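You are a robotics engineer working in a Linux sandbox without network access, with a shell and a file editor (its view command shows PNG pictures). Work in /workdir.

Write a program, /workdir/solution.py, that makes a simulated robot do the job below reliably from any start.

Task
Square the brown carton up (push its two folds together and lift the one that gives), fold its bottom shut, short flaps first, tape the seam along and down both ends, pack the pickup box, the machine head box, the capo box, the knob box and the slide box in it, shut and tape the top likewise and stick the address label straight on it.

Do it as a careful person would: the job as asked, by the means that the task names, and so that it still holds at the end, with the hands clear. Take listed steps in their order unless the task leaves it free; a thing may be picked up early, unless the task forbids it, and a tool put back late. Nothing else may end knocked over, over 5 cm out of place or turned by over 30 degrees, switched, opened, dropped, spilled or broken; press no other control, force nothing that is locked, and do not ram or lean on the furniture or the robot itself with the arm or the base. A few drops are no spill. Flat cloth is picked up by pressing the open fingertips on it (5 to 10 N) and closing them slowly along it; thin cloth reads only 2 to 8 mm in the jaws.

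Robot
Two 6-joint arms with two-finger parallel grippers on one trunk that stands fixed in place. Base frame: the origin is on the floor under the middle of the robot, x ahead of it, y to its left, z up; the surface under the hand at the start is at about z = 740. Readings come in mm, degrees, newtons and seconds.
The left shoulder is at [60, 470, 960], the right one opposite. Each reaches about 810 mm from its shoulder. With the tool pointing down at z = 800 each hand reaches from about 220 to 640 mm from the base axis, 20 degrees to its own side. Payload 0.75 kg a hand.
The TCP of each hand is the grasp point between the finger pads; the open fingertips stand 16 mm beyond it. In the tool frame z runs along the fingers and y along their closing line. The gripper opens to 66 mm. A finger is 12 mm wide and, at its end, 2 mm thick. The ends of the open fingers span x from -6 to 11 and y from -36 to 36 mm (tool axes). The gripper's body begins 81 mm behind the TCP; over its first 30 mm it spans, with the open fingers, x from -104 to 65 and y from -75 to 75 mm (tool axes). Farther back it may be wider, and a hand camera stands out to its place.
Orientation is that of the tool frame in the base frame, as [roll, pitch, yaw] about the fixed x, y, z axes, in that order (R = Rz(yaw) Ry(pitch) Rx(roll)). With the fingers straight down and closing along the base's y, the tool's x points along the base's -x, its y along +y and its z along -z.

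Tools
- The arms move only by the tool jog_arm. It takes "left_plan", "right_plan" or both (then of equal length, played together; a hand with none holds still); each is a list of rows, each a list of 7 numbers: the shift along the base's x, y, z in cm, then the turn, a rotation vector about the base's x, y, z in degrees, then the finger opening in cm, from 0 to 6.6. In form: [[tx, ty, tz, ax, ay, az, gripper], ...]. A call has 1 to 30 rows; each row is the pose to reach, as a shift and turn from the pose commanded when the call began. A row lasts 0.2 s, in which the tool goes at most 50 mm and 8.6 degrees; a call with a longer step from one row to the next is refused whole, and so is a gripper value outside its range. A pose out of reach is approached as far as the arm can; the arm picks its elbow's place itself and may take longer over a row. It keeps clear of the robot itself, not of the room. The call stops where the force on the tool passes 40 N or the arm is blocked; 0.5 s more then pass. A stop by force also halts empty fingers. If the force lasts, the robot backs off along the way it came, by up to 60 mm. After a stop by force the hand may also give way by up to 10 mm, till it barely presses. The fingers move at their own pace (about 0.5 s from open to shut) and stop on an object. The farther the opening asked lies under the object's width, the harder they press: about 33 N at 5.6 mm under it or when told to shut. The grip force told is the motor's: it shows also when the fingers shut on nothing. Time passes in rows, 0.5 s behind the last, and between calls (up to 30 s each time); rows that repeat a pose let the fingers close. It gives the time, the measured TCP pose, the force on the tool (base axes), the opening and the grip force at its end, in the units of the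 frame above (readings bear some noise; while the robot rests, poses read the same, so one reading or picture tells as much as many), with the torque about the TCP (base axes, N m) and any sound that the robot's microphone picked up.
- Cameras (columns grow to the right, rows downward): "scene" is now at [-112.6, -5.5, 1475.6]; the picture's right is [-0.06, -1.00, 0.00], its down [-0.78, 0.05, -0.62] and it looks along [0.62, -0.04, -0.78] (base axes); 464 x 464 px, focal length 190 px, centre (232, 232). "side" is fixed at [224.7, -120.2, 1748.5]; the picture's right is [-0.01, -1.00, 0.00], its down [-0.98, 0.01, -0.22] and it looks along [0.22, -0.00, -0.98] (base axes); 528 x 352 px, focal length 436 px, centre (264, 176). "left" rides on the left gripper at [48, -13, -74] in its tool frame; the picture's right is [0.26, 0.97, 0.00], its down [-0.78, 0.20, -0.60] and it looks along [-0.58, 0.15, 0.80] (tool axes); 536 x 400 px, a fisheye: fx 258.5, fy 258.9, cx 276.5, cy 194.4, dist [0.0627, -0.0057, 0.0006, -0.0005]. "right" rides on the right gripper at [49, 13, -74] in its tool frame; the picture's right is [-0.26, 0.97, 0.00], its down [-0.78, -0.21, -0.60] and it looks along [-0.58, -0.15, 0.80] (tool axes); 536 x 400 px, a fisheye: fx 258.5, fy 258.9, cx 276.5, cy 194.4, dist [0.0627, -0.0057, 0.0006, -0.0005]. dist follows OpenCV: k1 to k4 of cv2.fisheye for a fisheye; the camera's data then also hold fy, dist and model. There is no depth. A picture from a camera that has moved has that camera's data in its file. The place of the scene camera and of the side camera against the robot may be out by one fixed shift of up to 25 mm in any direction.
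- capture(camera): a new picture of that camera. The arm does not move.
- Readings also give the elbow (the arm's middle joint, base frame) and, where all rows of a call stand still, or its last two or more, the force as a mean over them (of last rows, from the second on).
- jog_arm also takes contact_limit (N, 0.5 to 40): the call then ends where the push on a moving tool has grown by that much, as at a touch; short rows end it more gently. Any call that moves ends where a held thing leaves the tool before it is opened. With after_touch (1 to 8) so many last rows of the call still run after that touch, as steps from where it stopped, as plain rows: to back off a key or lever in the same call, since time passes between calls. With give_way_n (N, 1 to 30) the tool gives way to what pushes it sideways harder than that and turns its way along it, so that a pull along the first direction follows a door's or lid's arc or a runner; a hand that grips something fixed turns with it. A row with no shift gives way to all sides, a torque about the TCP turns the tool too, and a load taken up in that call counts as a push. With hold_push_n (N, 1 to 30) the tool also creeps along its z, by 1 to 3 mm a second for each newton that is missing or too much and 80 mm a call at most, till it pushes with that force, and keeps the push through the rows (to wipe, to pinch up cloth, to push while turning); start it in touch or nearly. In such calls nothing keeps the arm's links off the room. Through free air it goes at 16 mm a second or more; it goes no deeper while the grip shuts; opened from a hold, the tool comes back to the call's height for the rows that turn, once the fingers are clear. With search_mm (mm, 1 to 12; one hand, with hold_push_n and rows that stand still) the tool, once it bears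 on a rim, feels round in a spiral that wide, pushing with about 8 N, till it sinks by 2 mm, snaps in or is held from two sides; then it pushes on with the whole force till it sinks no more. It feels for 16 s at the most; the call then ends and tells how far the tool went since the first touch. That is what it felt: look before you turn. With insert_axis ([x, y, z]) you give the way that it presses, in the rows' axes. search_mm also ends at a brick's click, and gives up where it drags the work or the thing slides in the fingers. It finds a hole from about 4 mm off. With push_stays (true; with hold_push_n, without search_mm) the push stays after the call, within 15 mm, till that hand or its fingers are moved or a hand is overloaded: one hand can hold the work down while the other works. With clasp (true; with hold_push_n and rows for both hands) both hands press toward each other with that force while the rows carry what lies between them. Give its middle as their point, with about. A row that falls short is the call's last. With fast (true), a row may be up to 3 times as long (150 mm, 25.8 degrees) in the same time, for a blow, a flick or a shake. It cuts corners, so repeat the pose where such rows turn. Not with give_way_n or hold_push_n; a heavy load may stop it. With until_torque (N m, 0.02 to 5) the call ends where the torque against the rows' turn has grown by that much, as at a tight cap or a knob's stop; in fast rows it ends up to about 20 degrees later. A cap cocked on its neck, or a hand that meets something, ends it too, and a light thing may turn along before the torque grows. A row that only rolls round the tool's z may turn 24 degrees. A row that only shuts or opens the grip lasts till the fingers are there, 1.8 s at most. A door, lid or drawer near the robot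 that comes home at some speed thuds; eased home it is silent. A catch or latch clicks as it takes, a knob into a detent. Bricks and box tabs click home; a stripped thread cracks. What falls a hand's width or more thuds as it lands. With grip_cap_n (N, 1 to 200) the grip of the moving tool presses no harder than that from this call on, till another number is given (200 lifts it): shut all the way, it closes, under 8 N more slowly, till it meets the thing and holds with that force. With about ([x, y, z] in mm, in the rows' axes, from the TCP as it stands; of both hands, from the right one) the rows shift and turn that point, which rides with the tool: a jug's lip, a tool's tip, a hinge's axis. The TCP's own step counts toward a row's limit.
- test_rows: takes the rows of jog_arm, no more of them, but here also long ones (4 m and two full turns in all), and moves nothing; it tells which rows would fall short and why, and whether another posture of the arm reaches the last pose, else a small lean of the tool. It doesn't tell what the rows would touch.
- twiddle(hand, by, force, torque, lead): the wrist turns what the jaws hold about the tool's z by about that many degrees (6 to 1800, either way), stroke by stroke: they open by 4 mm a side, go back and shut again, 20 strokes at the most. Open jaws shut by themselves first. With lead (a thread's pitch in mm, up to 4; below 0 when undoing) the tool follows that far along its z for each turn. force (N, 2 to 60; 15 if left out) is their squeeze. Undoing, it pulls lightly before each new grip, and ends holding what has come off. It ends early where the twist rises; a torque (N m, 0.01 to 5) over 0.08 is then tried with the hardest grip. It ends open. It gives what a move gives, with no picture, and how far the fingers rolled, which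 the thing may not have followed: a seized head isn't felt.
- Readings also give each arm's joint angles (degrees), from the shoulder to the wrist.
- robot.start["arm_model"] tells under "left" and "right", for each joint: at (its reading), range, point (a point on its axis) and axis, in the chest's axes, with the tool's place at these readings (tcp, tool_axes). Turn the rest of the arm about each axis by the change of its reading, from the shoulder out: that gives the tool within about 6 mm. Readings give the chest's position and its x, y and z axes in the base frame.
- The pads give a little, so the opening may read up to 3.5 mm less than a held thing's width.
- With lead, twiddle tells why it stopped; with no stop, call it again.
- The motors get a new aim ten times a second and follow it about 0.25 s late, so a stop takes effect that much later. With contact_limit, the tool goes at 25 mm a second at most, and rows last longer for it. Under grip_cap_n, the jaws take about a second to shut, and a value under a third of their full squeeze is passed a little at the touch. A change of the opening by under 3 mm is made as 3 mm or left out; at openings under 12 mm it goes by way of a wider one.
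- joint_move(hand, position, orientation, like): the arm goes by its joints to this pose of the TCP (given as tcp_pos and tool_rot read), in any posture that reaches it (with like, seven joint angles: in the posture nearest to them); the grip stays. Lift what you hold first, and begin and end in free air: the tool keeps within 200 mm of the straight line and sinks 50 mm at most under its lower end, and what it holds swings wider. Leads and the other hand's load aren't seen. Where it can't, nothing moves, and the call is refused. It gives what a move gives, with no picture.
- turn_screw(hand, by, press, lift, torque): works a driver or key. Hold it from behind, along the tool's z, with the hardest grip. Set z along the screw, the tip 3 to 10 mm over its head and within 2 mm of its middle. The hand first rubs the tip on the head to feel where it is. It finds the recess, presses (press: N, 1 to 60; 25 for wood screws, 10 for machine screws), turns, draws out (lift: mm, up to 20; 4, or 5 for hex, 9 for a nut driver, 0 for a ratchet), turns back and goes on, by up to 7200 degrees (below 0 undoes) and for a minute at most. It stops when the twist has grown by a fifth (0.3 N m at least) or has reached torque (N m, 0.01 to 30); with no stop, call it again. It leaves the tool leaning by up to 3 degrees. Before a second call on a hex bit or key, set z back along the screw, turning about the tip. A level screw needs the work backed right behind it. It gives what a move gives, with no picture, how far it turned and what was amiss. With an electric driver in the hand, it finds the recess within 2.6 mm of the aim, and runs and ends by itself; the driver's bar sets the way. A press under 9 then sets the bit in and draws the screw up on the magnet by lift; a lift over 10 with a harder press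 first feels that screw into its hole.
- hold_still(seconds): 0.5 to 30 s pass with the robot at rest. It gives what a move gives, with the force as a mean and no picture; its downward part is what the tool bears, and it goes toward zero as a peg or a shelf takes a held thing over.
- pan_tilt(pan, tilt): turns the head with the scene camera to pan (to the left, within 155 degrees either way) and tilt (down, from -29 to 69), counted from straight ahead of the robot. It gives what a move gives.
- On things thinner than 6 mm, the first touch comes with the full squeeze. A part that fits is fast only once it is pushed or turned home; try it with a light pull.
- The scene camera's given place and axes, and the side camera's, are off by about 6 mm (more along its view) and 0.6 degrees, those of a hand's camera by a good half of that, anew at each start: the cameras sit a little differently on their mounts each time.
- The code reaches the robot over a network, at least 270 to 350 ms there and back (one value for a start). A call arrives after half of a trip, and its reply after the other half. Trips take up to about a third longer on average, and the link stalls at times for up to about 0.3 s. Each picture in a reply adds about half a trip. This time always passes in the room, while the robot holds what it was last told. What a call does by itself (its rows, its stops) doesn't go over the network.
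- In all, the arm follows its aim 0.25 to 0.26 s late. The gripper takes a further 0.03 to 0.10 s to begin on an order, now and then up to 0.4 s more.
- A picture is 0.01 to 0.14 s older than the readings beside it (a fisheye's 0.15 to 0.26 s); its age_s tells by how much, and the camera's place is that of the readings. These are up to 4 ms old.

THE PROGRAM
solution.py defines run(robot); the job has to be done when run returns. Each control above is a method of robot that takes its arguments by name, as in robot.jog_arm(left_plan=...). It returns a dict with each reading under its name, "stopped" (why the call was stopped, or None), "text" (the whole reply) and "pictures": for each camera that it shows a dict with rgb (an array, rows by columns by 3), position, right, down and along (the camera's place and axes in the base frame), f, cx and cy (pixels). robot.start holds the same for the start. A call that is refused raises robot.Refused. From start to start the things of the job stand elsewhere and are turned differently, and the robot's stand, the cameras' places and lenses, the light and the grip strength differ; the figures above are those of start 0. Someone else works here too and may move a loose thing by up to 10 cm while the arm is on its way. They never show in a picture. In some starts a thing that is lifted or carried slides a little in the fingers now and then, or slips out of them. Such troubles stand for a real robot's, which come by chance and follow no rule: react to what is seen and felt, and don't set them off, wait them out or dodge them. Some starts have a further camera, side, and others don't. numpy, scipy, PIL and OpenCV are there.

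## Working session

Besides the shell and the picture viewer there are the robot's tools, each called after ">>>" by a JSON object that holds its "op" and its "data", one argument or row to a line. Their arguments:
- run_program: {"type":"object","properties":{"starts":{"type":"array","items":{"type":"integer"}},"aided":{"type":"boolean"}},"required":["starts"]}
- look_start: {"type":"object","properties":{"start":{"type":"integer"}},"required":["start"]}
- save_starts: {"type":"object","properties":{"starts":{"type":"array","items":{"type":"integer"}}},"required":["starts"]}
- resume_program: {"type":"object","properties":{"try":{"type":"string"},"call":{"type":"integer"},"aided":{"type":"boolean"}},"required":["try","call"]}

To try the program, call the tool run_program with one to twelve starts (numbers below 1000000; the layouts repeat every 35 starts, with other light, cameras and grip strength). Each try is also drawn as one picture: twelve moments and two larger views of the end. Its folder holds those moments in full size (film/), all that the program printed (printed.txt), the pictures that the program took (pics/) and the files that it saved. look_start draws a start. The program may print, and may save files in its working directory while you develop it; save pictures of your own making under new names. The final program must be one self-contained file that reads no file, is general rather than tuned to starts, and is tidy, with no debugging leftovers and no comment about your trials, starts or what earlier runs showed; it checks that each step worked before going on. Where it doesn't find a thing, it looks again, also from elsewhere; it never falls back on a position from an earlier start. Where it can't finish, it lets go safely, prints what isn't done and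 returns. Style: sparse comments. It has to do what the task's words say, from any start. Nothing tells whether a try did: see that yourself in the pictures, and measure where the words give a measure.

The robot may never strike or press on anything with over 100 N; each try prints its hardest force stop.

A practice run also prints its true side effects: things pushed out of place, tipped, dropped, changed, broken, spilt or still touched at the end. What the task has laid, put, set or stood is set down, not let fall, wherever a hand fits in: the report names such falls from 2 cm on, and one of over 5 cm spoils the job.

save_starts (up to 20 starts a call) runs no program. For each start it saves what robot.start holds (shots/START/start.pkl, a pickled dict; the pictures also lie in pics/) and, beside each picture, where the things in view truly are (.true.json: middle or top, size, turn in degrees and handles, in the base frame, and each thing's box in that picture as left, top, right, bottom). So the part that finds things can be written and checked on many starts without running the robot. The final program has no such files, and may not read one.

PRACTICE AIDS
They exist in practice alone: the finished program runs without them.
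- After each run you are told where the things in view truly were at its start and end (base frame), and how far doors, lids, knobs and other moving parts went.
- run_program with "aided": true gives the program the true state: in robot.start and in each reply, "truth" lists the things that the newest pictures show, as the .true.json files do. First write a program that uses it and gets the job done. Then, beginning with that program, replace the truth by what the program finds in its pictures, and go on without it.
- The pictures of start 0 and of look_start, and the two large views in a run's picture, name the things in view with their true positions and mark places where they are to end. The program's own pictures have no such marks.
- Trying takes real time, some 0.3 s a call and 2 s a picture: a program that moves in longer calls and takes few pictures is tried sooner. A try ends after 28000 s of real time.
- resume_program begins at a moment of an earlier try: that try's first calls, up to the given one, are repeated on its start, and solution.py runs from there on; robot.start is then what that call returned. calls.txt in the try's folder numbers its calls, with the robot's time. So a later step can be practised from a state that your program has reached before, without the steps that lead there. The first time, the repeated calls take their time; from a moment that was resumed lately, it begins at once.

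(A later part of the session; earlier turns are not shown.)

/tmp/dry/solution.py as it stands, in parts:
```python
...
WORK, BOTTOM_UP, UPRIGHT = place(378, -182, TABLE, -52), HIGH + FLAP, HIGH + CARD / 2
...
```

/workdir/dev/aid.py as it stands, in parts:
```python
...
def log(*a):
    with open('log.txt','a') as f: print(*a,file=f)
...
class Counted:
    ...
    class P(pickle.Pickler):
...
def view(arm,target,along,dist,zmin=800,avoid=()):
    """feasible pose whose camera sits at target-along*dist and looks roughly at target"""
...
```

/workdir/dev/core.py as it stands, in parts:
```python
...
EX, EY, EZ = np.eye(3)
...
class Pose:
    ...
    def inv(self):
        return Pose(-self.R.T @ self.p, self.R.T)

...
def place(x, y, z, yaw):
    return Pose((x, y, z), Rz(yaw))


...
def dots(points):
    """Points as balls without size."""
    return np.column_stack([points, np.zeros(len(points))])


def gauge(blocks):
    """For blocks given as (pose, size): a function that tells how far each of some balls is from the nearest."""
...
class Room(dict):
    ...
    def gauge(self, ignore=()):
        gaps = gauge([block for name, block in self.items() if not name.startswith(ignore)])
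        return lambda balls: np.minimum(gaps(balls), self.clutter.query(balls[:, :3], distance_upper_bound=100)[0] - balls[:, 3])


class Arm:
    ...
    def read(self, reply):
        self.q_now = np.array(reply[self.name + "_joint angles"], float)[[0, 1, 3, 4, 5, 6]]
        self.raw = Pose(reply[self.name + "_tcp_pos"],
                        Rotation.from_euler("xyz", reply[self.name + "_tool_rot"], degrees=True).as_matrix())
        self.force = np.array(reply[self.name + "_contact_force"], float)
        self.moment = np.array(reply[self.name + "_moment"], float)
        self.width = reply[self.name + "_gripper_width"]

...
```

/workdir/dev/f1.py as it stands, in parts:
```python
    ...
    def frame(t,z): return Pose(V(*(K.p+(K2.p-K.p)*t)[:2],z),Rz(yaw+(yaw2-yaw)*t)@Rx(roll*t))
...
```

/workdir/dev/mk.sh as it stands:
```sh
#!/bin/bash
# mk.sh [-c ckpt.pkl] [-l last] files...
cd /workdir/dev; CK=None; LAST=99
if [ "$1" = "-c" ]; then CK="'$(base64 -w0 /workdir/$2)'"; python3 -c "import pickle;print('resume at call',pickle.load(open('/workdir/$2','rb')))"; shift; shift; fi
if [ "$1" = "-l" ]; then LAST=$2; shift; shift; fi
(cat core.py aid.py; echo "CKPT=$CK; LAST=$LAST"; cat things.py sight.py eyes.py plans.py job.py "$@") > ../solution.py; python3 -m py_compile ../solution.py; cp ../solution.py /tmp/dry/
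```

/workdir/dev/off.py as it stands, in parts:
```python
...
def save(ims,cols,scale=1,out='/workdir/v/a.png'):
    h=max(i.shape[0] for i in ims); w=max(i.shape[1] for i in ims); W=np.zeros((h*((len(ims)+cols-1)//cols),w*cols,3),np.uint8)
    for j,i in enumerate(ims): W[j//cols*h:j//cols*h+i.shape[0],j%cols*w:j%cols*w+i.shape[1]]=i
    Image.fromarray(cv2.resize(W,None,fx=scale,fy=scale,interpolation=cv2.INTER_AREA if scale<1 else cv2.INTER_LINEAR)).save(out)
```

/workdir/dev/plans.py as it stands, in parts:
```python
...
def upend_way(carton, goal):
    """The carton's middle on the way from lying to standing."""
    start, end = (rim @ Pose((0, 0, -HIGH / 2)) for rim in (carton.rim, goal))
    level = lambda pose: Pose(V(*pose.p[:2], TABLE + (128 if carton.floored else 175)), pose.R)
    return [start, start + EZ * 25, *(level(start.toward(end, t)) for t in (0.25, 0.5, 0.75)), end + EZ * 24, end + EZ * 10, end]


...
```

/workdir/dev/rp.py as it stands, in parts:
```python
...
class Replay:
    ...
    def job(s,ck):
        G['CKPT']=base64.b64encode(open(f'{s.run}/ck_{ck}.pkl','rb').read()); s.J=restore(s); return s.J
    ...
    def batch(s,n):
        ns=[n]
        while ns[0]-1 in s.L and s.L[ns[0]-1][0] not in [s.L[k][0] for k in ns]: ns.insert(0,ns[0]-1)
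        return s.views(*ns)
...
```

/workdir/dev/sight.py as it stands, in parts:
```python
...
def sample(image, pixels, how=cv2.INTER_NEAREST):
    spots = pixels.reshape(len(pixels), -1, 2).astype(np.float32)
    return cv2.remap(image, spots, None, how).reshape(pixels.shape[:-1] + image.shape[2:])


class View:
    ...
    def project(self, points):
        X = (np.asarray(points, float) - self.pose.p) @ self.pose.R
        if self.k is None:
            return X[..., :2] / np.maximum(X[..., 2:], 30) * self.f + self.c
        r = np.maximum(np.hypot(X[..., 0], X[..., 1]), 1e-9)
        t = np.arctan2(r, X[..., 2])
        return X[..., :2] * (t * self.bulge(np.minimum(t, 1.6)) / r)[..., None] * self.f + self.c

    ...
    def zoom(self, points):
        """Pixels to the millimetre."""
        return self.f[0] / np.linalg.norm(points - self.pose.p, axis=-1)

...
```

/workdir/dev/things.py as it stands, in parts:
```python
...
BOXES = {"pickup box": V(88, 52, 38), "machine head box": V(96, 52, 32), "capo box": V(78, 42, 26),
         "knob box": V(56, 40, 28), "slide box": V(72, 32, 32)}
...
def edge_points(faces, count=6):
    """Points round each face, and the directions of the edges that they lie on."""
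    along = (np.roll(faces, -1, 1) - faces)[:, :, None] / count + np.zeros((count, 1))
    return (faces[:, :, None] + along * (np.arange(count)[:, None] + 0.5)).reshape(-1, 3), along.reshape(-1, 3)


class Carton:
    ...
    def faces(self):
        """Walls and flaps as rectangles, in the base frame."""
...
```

View /workdir/v/a.png

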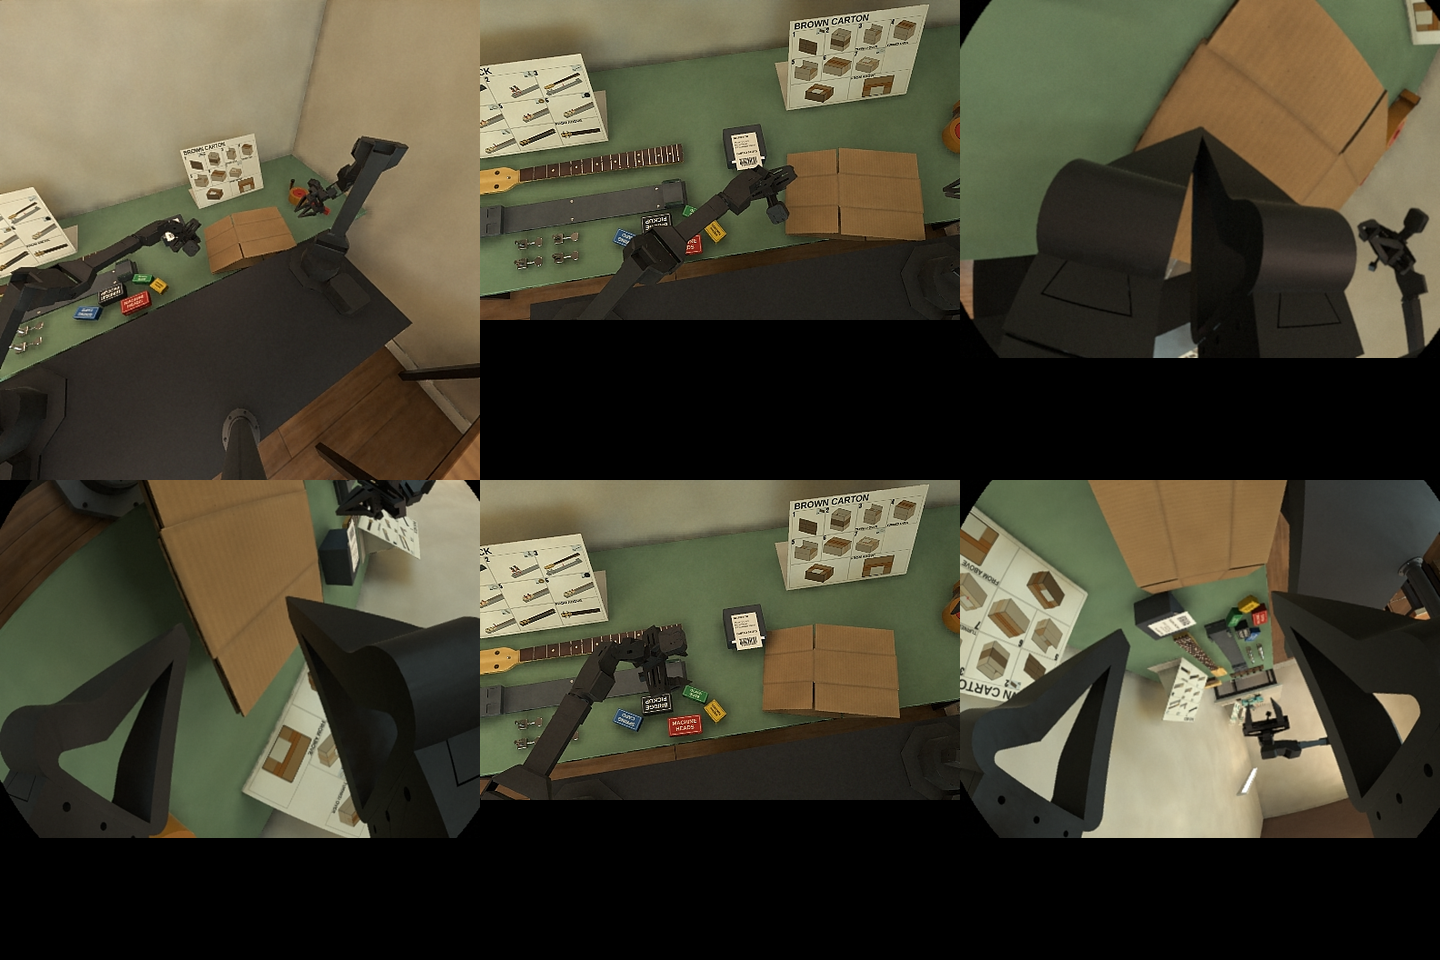

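```bash
cd /workdir; cut -c1-170 runs/075_start13/log.txt | grep -vE "begin aim|    alt" | sed -n '/===== 9/,$p' | head -40; ls runs/075_start13/film; cat dev/dbg.py dev/dry.py dev/da.sh
```

```text
===== 9 pack the boxes t 1040.1 call 586
  see slide box #590 7/2 [491.7 291.4 756. ] 2 err[-9.3 -3.6  0. ] 1.5 [72. 32. 32.]
  see knob box #590 19/0 [366.7 179.2 754. ] 59 err[-5.3  1.2  0. ] 0.1 [56. 40. 28.]
  see capo box #590 13/0 [458.8 222.8 753. ] 132 err[-5.2  0.8  0. ] -3.1 [78. 42. 26.]
  see machine head box #590 36/0 [376.8 355.3 756. ] 1 err[-5.2  0.3  0. ] 0.7 [96. 52. 32.]
  see pickup box #590 17/9 [ 371.4 -281.4  759. ] 128 err[ -10.6 -548.4    0. ] -52.8 [88. 52. 38.]
00_0s.png
01_123s.png
02_268s.png
03_379s.png
04_519s.png
05_633s.png
06_741s.png
07_854s.png
08_894s.png
09_969s.png
10_1013s.png
11_1047s.png
# run dry.py n, then on failure exec a snippet with the failing frames' locals
import sys,traceback
code=sys.argv[2]; sys.argv=sys.argv[:2]; NS={}
try: exec(open('/workdir/dev/dry.py').read(),NS)
except Exception as e:
    L=dict(NS['G']); tb=e.__traceback__
    while tb:
        if 'solution' in tb.tb_frame.f_code.co_filename: L.update(tb.tb_frame.f_locals)
        tb=tb.tb_next
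    print('FAILED',e); exec(code,L)
# dry run of solution.py against a kinematic mock: dry.py [start] 
import sys,os,pickle,json,runpy,numpy as np
from scipy.spatial.transform import Rotation
n=int(sys.argv[1]) if len(sys.argv)>1 else 20
D=f'/tmp/dry/{n}'; os.makedirs(D,exist_ok=True); os.chdir(D)
if os.path.exists('log.txt'): os.remove('log.txt')
M=runpy.run_path('/tmp/dry/solution.py'); G=M['run'].__globals__
G['DRY']=True
start=pickle.load(open(f'/workdir/shots/{n}/start.pkl','rb'))
T={}
for c in start['pictures']:
    for t in json.load(open(f'/workdir/shots/{n}/pics/000_{c}.true.json'))['things']: T[t['name']]=t
g=pickle.load(open('/workdir/dev/guns.pkl','rb'))[n]; T['red tape gun']=dict(name='red tape gun',centre=g[0],yaw=g[1])
start['truth']=list(T.values())
class Refused(Exception): pass
class Mock:
    Refused=Refused
    def __init__(s):
        s.start=start; s.last=dict(start); s.arms={h:G['Arm'](h,start) for h in ('left','right')}
        if G.get('CKPT'):
            o=G['restore'](G['Counted'](s)); rig=getattr(o,'rig',o); s.arms={a.name:a for a in rig.arms}; s.last=dict(rig.reply); s.start=s.last
        for a in s.arms.values(): a.cargo=np.zeros((0,4)); a.offset=np.zeros(6); a.shift=np.zeros(3)
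    def out(s):
        r=dict(s.last); r['stopped']=None; r['text']=''; r['pictures']={}; return r
    def set(s,a,pose,near):
        q=a.ik(pose,near)
        if q is None: q=near
        a.way=np.clip(a.way+(q-a.__dict__.get('qc',q))/0.15,-1,1); a.qc=q
        a.sent=pose; a.q=q; q=q-a.lead(q,a.way); p=a.fk(q)
        s.last[a.name+'_joint angles']=np.insert(q,2,0).tolist(); s.last[a.name+'_tcp_pos']=p.p.tolist(); s.last[a.name+'_tool_rot']=Rotation.from_matrix(p.R).as_euler('xyz',degrees=True).tolist()
    def jog_arm(s,left_plan=None,right_plan=None,**kw):
        for h,plan in (('left',left_plan),('right',right_plan)):
            if plan is None: continue
            a=s.arms[h]; base=a.sent; prev=base; s.last['clock']+=0.2*len(plan)
            for r in plan:
                pose=G['Pose'](base.p+np.array(r[:3])*10,G['turn'](r[3:6])@base.R); d,an=prev.gap(pose)
                if (d>50 or an>8.6) and not kw.get('fast'): raise Refused(f'{h} step {d:.0f} {an:.1f}')
                prev=pose; s.set(a,pose,a.q)
            c=G['clearance'](*[b.balls(b.q) for b in s.arms.values()])
            if c<15: print('arms close',round(c),h,a.fk(a.q).p)
            s.last[h+'_gripper_width']=plan[-1][6]*10 or G.get('HELD',0)
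        s.last['clock']+=0.9
        return s.out()
    def joint_move(s,hand,position,orientation,like=None):
        a=s.arms[hand]; s.set(a,G['Pose'](position,Rotation.from_euler('xyz',orientation,degrees=True).as_matrix()),np.array(like)[[0,1,3,4,5,6]] if like else a.q); return s.out()
    def hold_still(s,seconds): return s.out()
    def pan_tilt(s,**k): return s.out()
    def capture(s,camera): return {'pictures':{camera:start['pictures'][camera]},'truth':s.last['truth'],'text':'','stopped':None}
m=Mock(); M['run'](m); print('dry ok, clock',round(m.last['clock']))
#!/bin/bash
# dry-run many layouts, two at a time
cd /workdir/dev; export OMP_NUM_THREADS=1 OPENBLAS_NUM_THREADS=1
echo ${@:-$(seq 0 34)} | tr ' ' '\n' | xargs -P2 -I{} sh -c 'python3 dry.py {} > /tmp/dry/{}.out 2>&1; echo {} $(grep -c relocate /tmp/dry/{}/log.txt) $(grep "^site" /tmp/dry/{}/log.txt | sed "s/site \(.\)[a-z]*/\1/; s/740\. *//; s/\.[0-9]*//g") $(grep "trying again" /tmp/dry/{}.out | sort | uniq -c | cut -c1-90) $(tail -1 /tmp/dry/{}.out | sed "s/<run_path>.//" | cut -c1-100)'
```

```bash
cd /workdir; cp $(ls runs/075_start13/pics/*side.png runs/075_start13/pics/*scene.png 2>/dev/null | sort -t/ -k4 -n | tail -1) /tmp/a.png; python3 -c "
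from PIL import Image
im=Image.open('/tmp/a.png'); print(im.size); im.resize((im.size[0]*2,im.size[1]*2),Image.LANCZOS).save('/workdir/v/a.png')"
```

```text
(528, 352)
```

View /workdir/v/a.png

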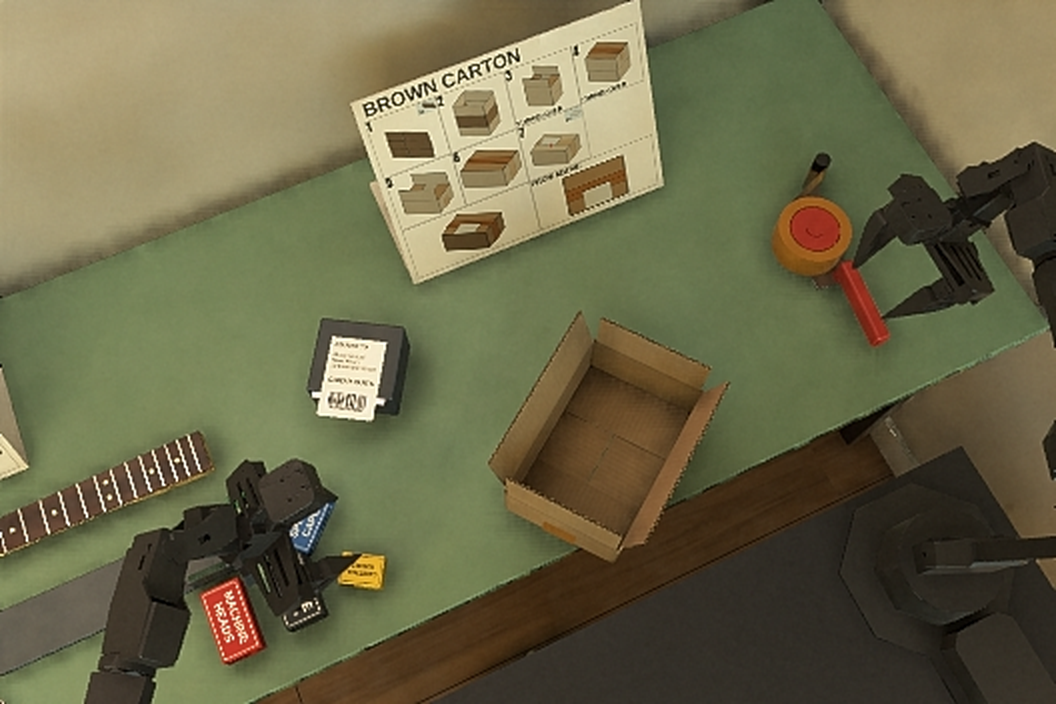

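```bash
cd /workdir; grep -nE "see pickup|=====|relocate pickup|MISHAP" runs/075_start13/log.txt | cut -c1-170; for r in 075_start22 075_start3 075_start26; do echo $r; grep -E "see (pickup|machine|capo|knob|slide)" runs/$r/log.txt | awk '{for(i=1;i<=NF;i++) if($i ~ /^[0-9]+\/[0-9]+$/){split($i,a,"/"); if(a[2]>0.4*a[1]+3) print}}' | cut -c1-150; done
```

```text
1:===== 0 find the things t 0.0 call 0
8:===== 1 make room t 122.8 call 49
17:  see pickup box #57 44/9 [343.8  77.2 759. ] 130 err[-7.2  0.2  0. ] -0.2 [88. 52. 38.]
19:relocate pickup box left [343.8  77.2 759. ] [375. 265. 759.] 0.0
21:  see pickup box #62 77/2 [344.3  77.5 759. ] 131 err[-6.7  0.5  0. ] 0.6 [88. 52. 38.]
22:  see pickup box #67 85/1 [344.3  77.9 759. ] 130 err[-6.7  0.9  0. ] 0.5 [88. 52. 38.]
25:  see pickup box #77 42/12 [374.2 265.6 830.3] 0 err[-5.8 -0.4  0.3] 0.1 [2.  0.5]
32:  see pickup box #87 88/7 [377.  266.8 759. ] 1 err[-5.  -0.2  0. ] -0.3 [88. 52. 38.]
47:  see pickup box #112 81/11 [377.  266.4 759. ] -0 err[-5.  -0.6  0. ] -1.0 [88. 52. 38.]
63:  see pickup box #147 35/25 [376.7 272.7 759. ] 1 err[-5.3  5.7  0. ] -0.3 [88. 52. 38.]
65:  see pickup box #153 15/3 [375.1 264.5 759. ] 1 err[-6.9 -2.5  0. ] -0.1 [88. 52. 38.]
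76:  see pickup box #168 7/2 [375.8 265.8 759. ] 1 err[-6.2 -1.2  0. ] -0.4 [88. 52. 38.]
91:  see pickup box #198 13/9 [376.7 274.1 759. ] 1 err[-5.3  7.1  0. ] -0.1 [88. 52. 38.]
93:  see pickup box #203 15/2 [374.5 263.8 759. ] 2 err[-7.5 -3.2  0. ] 1.0 [88. 52. 38.]
108:  see pickup box #233 28/6 [375.5 266.2 759. ] 2 err[-6.5 -0.8  0. ] 0.8 [88. 52. 38.]
116:  see pickup box #238 12/4 [375.5 265.5 759. ] 3 err[-6.5 -1.5  0. ] 1.5 [88. 52. 38.]
129:  see pickup box #257 12/3 [375.5 265.3 759. ] 1 err[-6.5 -1.7  0. ] 0.2 [88. 52. 38.]
140:  see pickup box #268 13/4 [374.7 265.9 759. ] 2 err[-7.3 -1.1  0. ] 0.9 [88. 52. 38.]
143:===== 2 square the carton up t 447.2 call 268
149:  see pickup box #272 13/2 [375.3 263.9 759. ] 1 err[-6.7 -3.1  0. ] -0.4 [88. 52. 38.]
166:  see pickup box #300 12/3 [375.4 263.9 759. ] 1 err[-6.6 -3.1  0. ] -0.1 [88. 52. 38.]
186:  see pickup box #343 6/3 [376.7 265.9 759. ] 1 err[-5.3 -1.1  0. ] -0.2 [88. 52. 38.]
189:===== 3 stand it bottom up t 596.1 call 343
195:  see pickup box #347 5/3 [376.3 264.4 759. ] -2 err[-5.7 -2.6  0. ] -2.5 [88. 52. 38.]
205:  see pickup box #361 6/16 [376.4 265.3 759. ] -1 err[-5.6 -1.7  0. ] -1.6 [88. 52. 38.]
206:  see pickup box #365 8/4 [ 813.6 -899.   759. ] -1 err[  431.6 -1166.      0. ] -2.1 [88. 52. 38.]
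209:===== 4 fold the bottom shut t 630.4 call 365
215:  see pickup box #369 8/6 [ 838.3 -899.7  759. ] 1 err[  456.3 -1166.7     0. ] 0.2 [88. 52. 38.]
216:  see pickup box #373 8/5 [ 840.9 -899.7  759. ] 1 err[  458.9 -1166.7     0. ] 0.2 [88. 52. 38.]
236:  see pickup box #405 8/5 [ 850.3 -899.8  759. ] 2 err[  468.3 -1166.8     0. ] 0.6 [88. 52. 38.]
237:  see pickup box #409 8/6 [ 849.8 -899.5  759. ] 1 err[  467.8 -1166.5     0. ] -0.4 [88. 52. 38.]
242:  see pickup box #412 18/9 [ 877.2 -902.8  759. ] 1 [88. 52. 38.]
245:===== 5 tape the bottom t 729.2 call 412
289:===== 6 turn it on its side t 889.5 call 495
295:  see pickup box #499 7/5 [ 854.7 -899.6  759. ] 1 err[  472.7 -1166.6     0. ] 0.1 [88. 52. 38.]
296:  see pickup box #503 8/5 [ 853.4 -899.8  759. ] 1 err[  471.4 -1166.8     0. ] -0.4 [88. 52. 38.]
314:  see pickup box #518 7/8 [ 848.3 -900.2  759. ] 2 err[  466.3 -1167.2     0. ] 0.8 [88. 52. 38.]
315:  see pickup box #522 11/0 [420.5 -45.3 759. ] 12 err[  38.5 -312.3    0. ] 10.5 [88. 52. 38.]
333:  see pickup box #541 16/1 [424.4 -84.2 759. ] 22 err[  42.4 -351.2    0. ] 21.1 [88. 52. 38.]
336:===== 7 stand it upright t 968.6 call 541
344:  see pickup box #545 9/1 [423. -83. 759.] 27 err[  41. -350.    0.] 26.2 [88. 52. 38.]
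356:  see pickup box #560 4/27 [ 393.8 -103.8  759. ] 28 err[  11.8 -370.8    0. ] 27.2 [88. 52. 38.]
357:  see pickup box #564 28/15 [ 378.2 -281.9  759. ] 128 err[  -3.8 -548.9    0. ] -52.7 [88. 52. 38.]
360:===== 8 spread the flaps t 1005.4 call 564
368:  see pickup box #568 28/11 [ 377.7 -279.8  759. ] 129 err[  -4.3 -546.8    0. ] -51.9 [88. 52. 38.]
384:  see pickup box #582 16/9 [ 370.9 -282.1  759. ] 130 err[ -11.1 -549.1    0. ] -51.4 [88. 52. 38.]
385:  see pickup box #586 15/6 [ 367.2 -279.8  759. ] 129 err[ -14.8 -546.8    0. ] -52.1 [88. 52. 38.]
388:===== 9 pack the boxes t 1040.1 call 586
393:  see pickup box #590 17/9 [ 371.4 -281.4  759. ] 128 err[ -10.6 -548.4    0. ] -52.8 [88. 52. 38.]
075_start22
075_start3
  see pickup box #327 18/17 [376.3 353.1 759. ] -0 err[ 4.3 -1.9  0. ] -0.3 [88. 52. 38.]
  see pickup box #533 9/14 [ 379.8 -267.3  759. ] 164 err[   7.8 -622.3    0. ] -15.5 [88. 52. 38.]
  see slide box #929 37/25 [ 405.7 -221.   949.9] -53 err[ 2.7 -1.  -2.1] 0.5 [2.1 2.8]
075_start26
  see slide box #113 62/29 [361.7 145.4 821. ] 60 err[-2.3  0.4 -5. ] -0.4 [ 6.8 12.1]
  see pickup box #157 43/21 [346.4 269.4 759. ] 89 err[-3.6  1.4  0. ] -0.7 [88. 52. 38.]
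  see pickup box #276 15/20 [344.1 268.4 759. ] 99 err[-5.9  0.4  0. ] 9.3 [88. 52. 38.]
  see pickup box #467 11/8 [344.1 266.3 759. ] 92 err[-5.9 -1.7  0. ] 1.6 [88. 52. 38.]
```

```bash
cd /workdir/dev; ./mk.sh stub.py; cat > /tmp/t.py <<'E'
exec(open('/workdir/dev/rp.py').read())
def prints(view,box,size):
    pts=box@np.array([[(x*size[0],y*size[1],size[2]/2) for x in np.linspace(-.42,.42,30) for y in np.linspace(-.4,.4,16)]])
    px=view.project(pts); k=sample(view.kind+1,px)[0]-1; c=sample(view.colour,px)[0].sum(1)
    if (k==255).mean()>0.3: return None
    return view.name, round(float(view.zoom(box.p)),2), np.percentile(c,[15,50,90]).round(1), np.bincount(k[k<10],minlength=10)*100//len(k)
for run,ck,cases in (('075_start13',1,[(62,(344.3,77.5,131)),(87,(377,266.8,1))]),('075_start13',4,[(365,(813.6,-899,-1)),(365,(376,265,0)),(361,(376,265,0))]),('075_start13',7,[(522,(420.5,-45.3,12)),(541,(424.4,-84.2,22)),(564,(378.2,-281.9,128))]),('075_start3',6,[(533,(379.8,-267.3,164)),(533,(376,353,0))])):
    R=Replay(run); J=R.job(ck)
    for n,(x,y,a) in cases:
        print(run,n,x,y)
        for v in R.batch(n):
            p=prints(v,place(x,y,759,a),BOXES['pickup box'])
            if p: print('   ',*p)
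E
python3 /tmp/t.py
```

```text
075_start13 62 344.3 77.5
    scene 0.22 [1.2 1.9 5.3] [ 1  0  0  0  0  0  0 29 46 23]
    side 0.36 [0.9 1.2 3.6] [ 0  0  0  0  0  0  0 12  0 87]
    left 1.36 [1.2 1.4 5. ] [ 0  0  0  0  0  0  0 24 75  0]
075_start13 87 377 266.8
    scene 0.2 [1.2 2.1 5.4] [ 1  0  0  0  0  0  0 30 55 12]
    side 0.36 [0.8 1.2 5.4] [ 0  0  0  0  0  0  0 22  0 77]
    left 1.46 [1.3 1.4 5.2] [ 0  0  0  0  0  0  0 22 77  0]
    right 0.28 [2.2 3.  3.9] [ 8  0  0  0  0  0  0 52 38  0]
075_start13 365 813.6 -899
    scene 0.13 [0.9 1.1 3.5] [ 0  0  0  0  0  0  0 18 51 30]
    side 0.27 [3.4 3.6 3.8] [ 0  0  0  0  0  0  0 97  2  0]
    left 0.2 [3.1 3.1 3.2] [ 0  1  0  0  0  0  0 93  4  0]
075_start13 365 376 265
    scene 0.2 [1.3 2.3 5.7] [ 0  0  0  0  0  0  0 31 68  0]
    side 0.36 [0.8 1.2 1.8] [ 0  0  0  0  0  0  0  5  0 94]
    right 0.28 [0.4 0.5 2. ] [ 0 10  0  0  0  0  0  0 89  0]
075_start13 361 376 265
    scene 0.2 [1.2 2.3 5.8] [ 0  0  0  0  0  0  0 31 68  0]
    side 0.36 [0.8 1.2 1.8] [ 0  0  0  0  0  0  0  6  0 93]
    right 0.28 [0.4 0.5 1.6] [ 0 12  0  0  0  0  0  0 87  0]
075_start13 522 420.5 -45.3
    scene 0.21 [2.1 2.8 3.3] [  0 100   0   0   0   0   0   0   0   0]
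    side 0.36 [2.7 3.4 3.5] [  0 100   0   0   0   0   0   0   0   0]
    left 0.58 [2.  2.3 2.4] [ 0 56 43  0  0  0  0  0  0  0]
    right 0.4 [3.4 3.5 3.6] [  0 100   0   0   0   0   0   0   0   0]
075_start13 541 424.4 -84.2
    scene 0.21 [2.5 2.8 2.9] [ 0 98  1  0  0  0  0  0  0  0]
    side 0.36 [2.8 3.3 3.5] [  0 100   0   0   0   0   0   0   0   0]
    left 0.54 [2.1 2.2 2.6] [ 0 47 52  0  0  0  0  0  0  0]
    right 0.42 [3.4 3.4 3.5] [  0 100   0   0   0   0   0   0   0   0]
075_start13 564 378.2 -281.9
    scene 0.2 [2.2 2.3 2.4] [ 0 15  0  0  0  0  0  0 84  0]
    side 0.35 [1.4 1.7 2.1] [ 0 97  0  0  0  0  0  0  2  0]
    left 0.41 [0.9 1.2 2.7] [ 0 72  0  0  0  0  0  0 27  0]
    right 0.55 [1.7 2.  2.3] [ 0 64  0  0  0  0  0  0 35  0]
075_start3 533 379.8 -267.3
    scene 0.19 [1.2 1.3 1.5] [  0 100   0   0   0   0   0   0   0   0]
    side 0.36 [1.5 3.4 3.6] [ 4 92  0  0  0  0  0  0  3  0]
    left 0.43 [3.1 3.3 3.3] [  0 100   0   0   0   0   0   0   0   0]
    right 0.54 [1.9 2.  2.1] [ 0 99  0  0  0  0  0  0  0  0]
075_start3 533 376 353
    scene 0.18 [1.8 2.8 4.7] [ 3  0  0  0  0  0  0 41 55  0]
    side 0.33 [0.7 1.  3.2] [ 0  0  0  0  0  0  0 11  3 85]
    right 0.26 [2.6 3.4 4. ] [ 8  0  0  0  0  0  0 69 21  0]
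```

```bash
cd /workdir; grep -hE "^near flap|^far flap|^wedge|^span|^clasp2|^down|^steady|^laid" runs/07[2-5]_*/log.txt | sed 's/ |.*//' | awk '{k=$1; c[k]++; if(c[k]<=9) print}' | sort -s -k1,1 | cut -c1-140
```

```text
clasp2 #429 l e[-4.9  1.6 -7.1] F[-17.6   1.8   1.2] w0 r e[18.9 -6.9 -2.5] F[ 8.1 -8.9  0.1] w0 
clasp2 #444 l e[ -6.7   4.6 -10. ] F[-15.5  -3.6   1.9] w0 r e[19.4  1.8 -2.1] F[ 8.5 -4.2  0.9] w0 
clasp2 #337 l e[1.4 1.2 2.8] F[ 4.  -2.7 -2. ] w0 r e[0.4 1.5 0.7] F[ 3.6  3.8 -1.7] w0 
clasp2 #509 l e[-4.4  3.6 -6.7] F[-16.3  -0.2   1.2] w0 r e[18.5 -4.8 -0.9] F[ 5.1 -7.1  1. ] w0 
clasp2 #531 l e[ -7.8   3.9 -10.4] F[-14.1  -3.8   2.2] w0 r e[17.6  3.1 -0.8] F[ 8.3 -3.9  1.5] w0 
clasp2 #454 l e[-3.8  3.7 -5.4] F[-16.7   1.5   1.4] w0 r e[15.8 -6.6 -1. ] F[ 6.8 -8.6  0.1] w0 
clasp2 #471 l e[ -7.3   3.8 -12.3] F[-15.   -2.2   1.7] w0 r e[15.8  2.3 -2.8] F[ 9.2 -3.3  1. ] w0 
clasp2 #524 l e[-5.7  2.4 -8.9] F[-16.2   2.6   1.1] w0 r e[17.1 -6.2 -1.5] F[ 9.2 -8.9  0.9] w0 
clasp2 #543 l e[ -7.3   3.6 -12.1] F[-17.8  -2.3   1.1] w0 r e[17.1  1.1 -2.1] F[10.3 -4.   1.7] w0 
down #78 l e[-0.1 -0.2  2.2] F[-0.9  1.  11.7] w52 
down #104 l e[-1.2 -1.5  1.2] F[-5.1 -3.9 14. ] w39 
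down #162 r e[ 0.4 -0.4  0.3] F[-0.3  0.9  5.1] w31 
down #189 l e[-0.2 -0.8  0.6] F[0.7 0.7 2.1] w31 
down #516 l e[1.8 0.1 3. ] F[0.8 1.3 6.4] w51 
down #555 r e[1.4 0.8 2.4] F[-0.6 -0.5  4.7] w51 
down #592 l e[1.4 2.2 0.6] F[1.2 0.3 1.8] w41 
down #619 l e[ 0.  -0.6  0.6] F[-1.5  1.3  4.6] w52 
down #663 r e[-1.   0.   0.9] F[ 1.1 -1.7  3.8] w52 
far flap #328 l e[ 1.6 -8.4 19.9] F[-2.2 -0.6 13. ] w66 r e[0.4 4.5 7.8] F[ 3.4  1.3 12.9] w0 
far flap #975 l e[ 4.5 -9.  20.2] F[-5.3  0.1 11.2] w66 r e[-0.4  2.   7.5] F[ 2.8 -3.  15. ] w0 
far flap #325 l e[ 1.  -9.8 20.2] F[-6.  -0.5 13.9] w66 r e[-0.3  2.7  7. ] F[ 2.  -0.7 13.2] w0 
far flap #397 l e[ 1.2 -8.7 17.7] F[-0.3 -1.5 12.6] w66 r e[ 0.   3.8 10.6] F[ 3.   2.5 11.7] w0 
far flap #348 l e[  1.1 -10.2  20.2] F[-7.6  0.2 14.4] w66 r e[-0.4  1.9  7.9] F[ 2.4  0.2 10.7] w0 
far flap #872 l e[ 5.5 -5.3 20.4] F[-5.8  0.6 12.5] w66 r e[-1.3  3.1  7.8] F[ 2.1 -1.1 15.3] w0 
far flap #359 l e[  1.8 -10.5  22.2] F[-2.1 -1.9 13.6] w66 r e[0.7 3.2 8.7] F[ 2.2  1.6 11.2] w0 
far flap #981 l e[ 3.9 -5.9 20.5] F[-8.1  1.5 15.9] w66 r e[-0.1  2.8  7.8] F[ 4.7 -4.  18.6] w0 
laid #1007 l e[ 1.7 -0.8  3. ] F[ 4.  -0.8  4.1] w0 
laid #1111 l e[0.8 1.5 5.4] F[-2.3  1.2  5.8] w0 
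near flap #320 l e[ 0.1 -7.8 20.6] F[-7.3 -1.9 12.2] w66 r e[8.  2.8 4. ] F[3.9 2.7 8.7] w65 
near flap #967 l e[ 4.1 -7.6 20.5] F[-6.6  0.4 12.1] w66 r e[6.1 1.1 1.2] F[ 3.3 -0.1  8.9] w64 
near flap #317 l e[ 0.8 -7.7 20.9] F[-4.6 -3.4 13. ] w66 r e[7.1 2.3 3.6] F[1.6 0.6 4. ] w64 
near flap #389 l e[ 1.  -6.3 18.2] F[-1.8 -2.1 11.1] w66 r e[7.8 4.5 6. ] F[ 3.6  2.4 11.3] w64 
near flap #340 l e[ 1.  -7.2 20.7] F[-7.  -2.  13.5] w66 r e[6.3 3.2 4.6] F[ 2.7 -0.  10.3] w64 
near flap #864 l e[ 3.4 -4.8 20.4] F[-12.2   1.2  13.2] w66 r e[ 3.5  2.4 -0.5] F[3.3 2.1 6.4] w63 
near flap #351 l e[ 0.6 -8.8 22.4] F[-7.5 -2.6 14.9] w66 r e[7.2 1.8 5.2] F[ 2.8  1.4 10.5] w65 
near flap #973 l e[ 3.  -5.9 21. ] F[-8.4  0.3 15.8] w66 r e[-2.2 -0.5 -1.1] F[2.4 0.6 0.2] w66 
span #367 l e[ 6.1 -3.8 31.9] F[ 3.3 -1.5 15.1] w66 
span #363 l e[ 5.7 -3.3 31.9] F[ 3.7 -1.8 16.7] w66 
span #438 l e[ 5.5 -3.3 31.1] F[ 1.7 -1.2 14.6] w66 
span #387 l e[ 6.4 -3.1 31.8] F[ 4.7 -1.  16.5] w66 
span #911 l e[ 8.9 -0.2 32.1] F[-1.8  0.4 15.3] w66 
span #394 l e[ 5.6 -4.3 33.8] F[ 3.6 -1.1 16.1] w66 
span #456 l e[ 5.8 -4.3 34.1] F[ 2.8 -0.7 15.6] w66 
span #1022 l e[ 8.5 -5.4 33.8] F[ 1.4 -0.8 15.4] w66 
steady #391 l e[ 3.9 -3.2 25.9] F[ 2.  -0.2 13.1] w0 
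steady #389 l e[ 7.   4.3 27.7] F[ 0.6  4.5 17.8] w0 
steady #462 l e[ 4.3  0.9 25.5] F[ 3.3  0.7 14.6] w0 
steady #411 l e[ 2.9  0.  19.2] F[-2.   0.1 14.2] w0 
steady #935 l e[ 3.7 -0.1 19.4] F[-8.3 -0.8 13.3] w0 
steady #481 l e[ 5.5  0.3 26.9] F[ 2.8 -0.1 14.3] w0 
wedge #311 l e[ 2.4 -1.8  4.7] F[-1.1  0.6  1.6] w66 r e[9.7 2.8 5.5] F[ 5.   3.7 14. ] w63 
wedge #889 l e[1.8 1.6 0.3] F[-4.2  0.9  2.1] w66 r e[ 6.5 -0.2  2.1] F[2.9 2.6 6. ] w64 
wedge #911 l e[ 2.  -0.3  5.6] F[-11.3   1.    5.4] w66 r e[ 7.  -0.   2.7] F[2.5 1.4 4.9] w63 
wedge #934 l e[ 1.9 -0.7  3.8] F[-10.    1.5   5.7] w66 r e[6.2 0.5 1.3] F[3.6 1.2 6.2] w64 
wedge #958 l e[1.8 0.6 3.1] F[-5.2  2.   3.7] w66 r e[6.1 1.  1.8] F[2.7 0.8 8.1] w64 
wedge #316 l e[ 1.5 -4.4 10.5] F[-18.2  -0.3   8.1] w64 r e[30.7  4.8 19.4] F[18.2  2.8 19.1] w61 
wedge #308 l e[4.2 0.2 4.7] F[-0.2  0.7  0.7] w66 r e[8.9 2.3 4.8] F[ 3.7  2.6 10.2] w61 
wedge #380 l e[ 1.7  0.6 -0.4] F[-0.9  0.7  2. ] w66 r e[8.4 3.8 6.3] F[ 4.6  3.4 18. ] w64 
wedge #331 l e[3.6 1.4 2.9] F[-0.9 -0.  -0.1] w66 r e[7.2 2.8 5.5] F[3.1 1.2 9.7] w62 
```

```bash
cd /workdir/dev; cat > /tmp/t.py <<'E'
exec(open('/workdir/dev/rp.py').read())
R=Replay('075_start26'); J=R.job(3); c=J.carton; print(c.frame.p,c.frame.yaw,J.work.p,J.work.yaw,J.lying.p,J.lying.yaw,J.room['feeder'][0].p,J.room['feeder'][0].yaw)
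g=J.room.gauge(('table','carton','stand')); way=upend_way(c,J.work+EZ*BOTTOM_UP)
pts=way[0].inv()@edge_points(c.faces())[0]
for p in way: P=p@pts; print(p.p, round(g(dots(P)).min()), round(g(dots(P-EZ*40)).min()), round(P[:,2].min()))
print([l for l in open(R.run+'/log.txt') if l.startswith('site')])
E
python3 /tmp/t.py; grep -h "^upended" ../runs/07*/log.txt | cut -c1-190; python3 -c "
from PIL import Image
im=Image.open('/workdir/runs/075_start26/film/08_805s.png'); print(im.size); im.save('/workdir/v/a.png')"
```

```text
[ 397.3 -198.6  740. ] -113.06925502503898 [ 378. -182.  740.] -52.0 [ 422. -200.  740.] -66.0 [529.2 -31.9 778. ] -0.22917662717523987
[ 393.  -208.6  822.6] 4 18 733
[ 393.  -208.6  847.6] 4 12 758
[ 389.2 -201.9  915. ] 7 7 775
[ 385.5 -195.3  915. ] -7 -10 744
[ 381.7 -188.6  915. ] -7 -8 747
[ 378.  -182.   895.5] 40 40 764
[ 378.  -182.   881.5] 40 40 750
[ 378.  -182.   871.5] 40 40 740
['site standing 18 [ 378. -182.  740.] -52 37\n', 'site lying 42 [ 422. -200.  740.] -66 23\n', 'site flat 107 [ 350. -250.  740.] -104 12\n']
upended #291 r e[-0.8 -0.2  0. ] F[-2.1  0.   1.5] w2  | C[314, -216, 872] yaw-52 tilt87 bbf=-2.6 btf=0.2 fbf=-3.8 lbf=45.2 lw=83.1 rbf=0 
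upended #465 r e[ 2.1 -0.3 -2. ] F[-1.   0.9  0.3] w2  | C[448, -128, 803] yaw-52 tilt92 btf=0.4 fbf=90.1 ftf=-2 lbf=89.8 ltf=-0 lw=87.6 rtf=0.4 
upended #296 r e[0.9 1.1 2. ] F[-2.5  1.7  1.8] w3  | C[309, -219, 872] yaw-52 tilt87 bbf=-2.4 btf=-0 fbf=-4.4 lbf=31.2 lw=78.5 rbf=0 
upended #288 r e[0.5 0.9 5.6] F[-2.5  1.1  1.1] w3  | C[312, -224, 878] yaw-52 tilt87 bbf=-2 btf=0 fbf=-3.6 lbf=41.1 lw=82.5 rbf=0 
upended #353 r e[ 0.1 -0.7  2.3] F[-2.1  0.4  1. ] w2  | C[317, -222, 874] yaw-52 tilt87 bbf=-2 btf=0 fbf=-2.6 lbf=44.6 lw=84.1 rbf=0 
upended #552 r e[ 1.2 -1.7 -2.9] F[-0.6  0.4  0.8] w2  | C[445, -126, 800] yaw-53 tilt92 btf=0.8 fbf=90.1 ftf=-2 lbf=89.8 ltf=0 lw=87.6 rtf=-0 
upended #312 r e[ 0.1 -0.8  4. ] F[-3.5  2.4  0.6] w3  | C[313, -225, 874] yaw-52 tilt86 bbf=-3.1 btf=0 fbf=-2.9 lbf=46 lw=84.1 rbf=-0 
upended #493 r e[ 0.6  2.1 -1. ] F[-0.5  1.   1.3] w2  | C[444, -127, 802] yaw-52 tilt93 btf=0.6 fbf=90 ftf=-2 lbf=89.7 ltf=0 lw=87.6 rtf=-0 
upended #441 r e[ 5.2 11.7 32. ] F[ 0.5  3.1 30.9] w3  | C[446, -281, 859] yaw-55 tilt62 bbf=-20.9 btf=-30.1 fbf=-1.4 lbf=31.7 ltf=44.5 lw=125.7 rbf=-0 
upended #319 r e[-0.3 -0.1 -1.7] F[-0.6  0.5  1.1] w2  | C[310, -222, 873] yaw-52 tilt87 bbf=-2.4 btf=0 fbf=-3.1 lbf=41.5 lw=83.2 rbf=-0 
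upended #563 r e[-0.4 -0.1 -2.7] F[-0.2  0.4  0.6] w2  | C[438, -123, 802] yaw-52 tilt92 btf=0.6 fbf=90 ftf=-2 lbf=89.7 ltf=-0 lw=87.6 rtf=0 
(640, 400)
```

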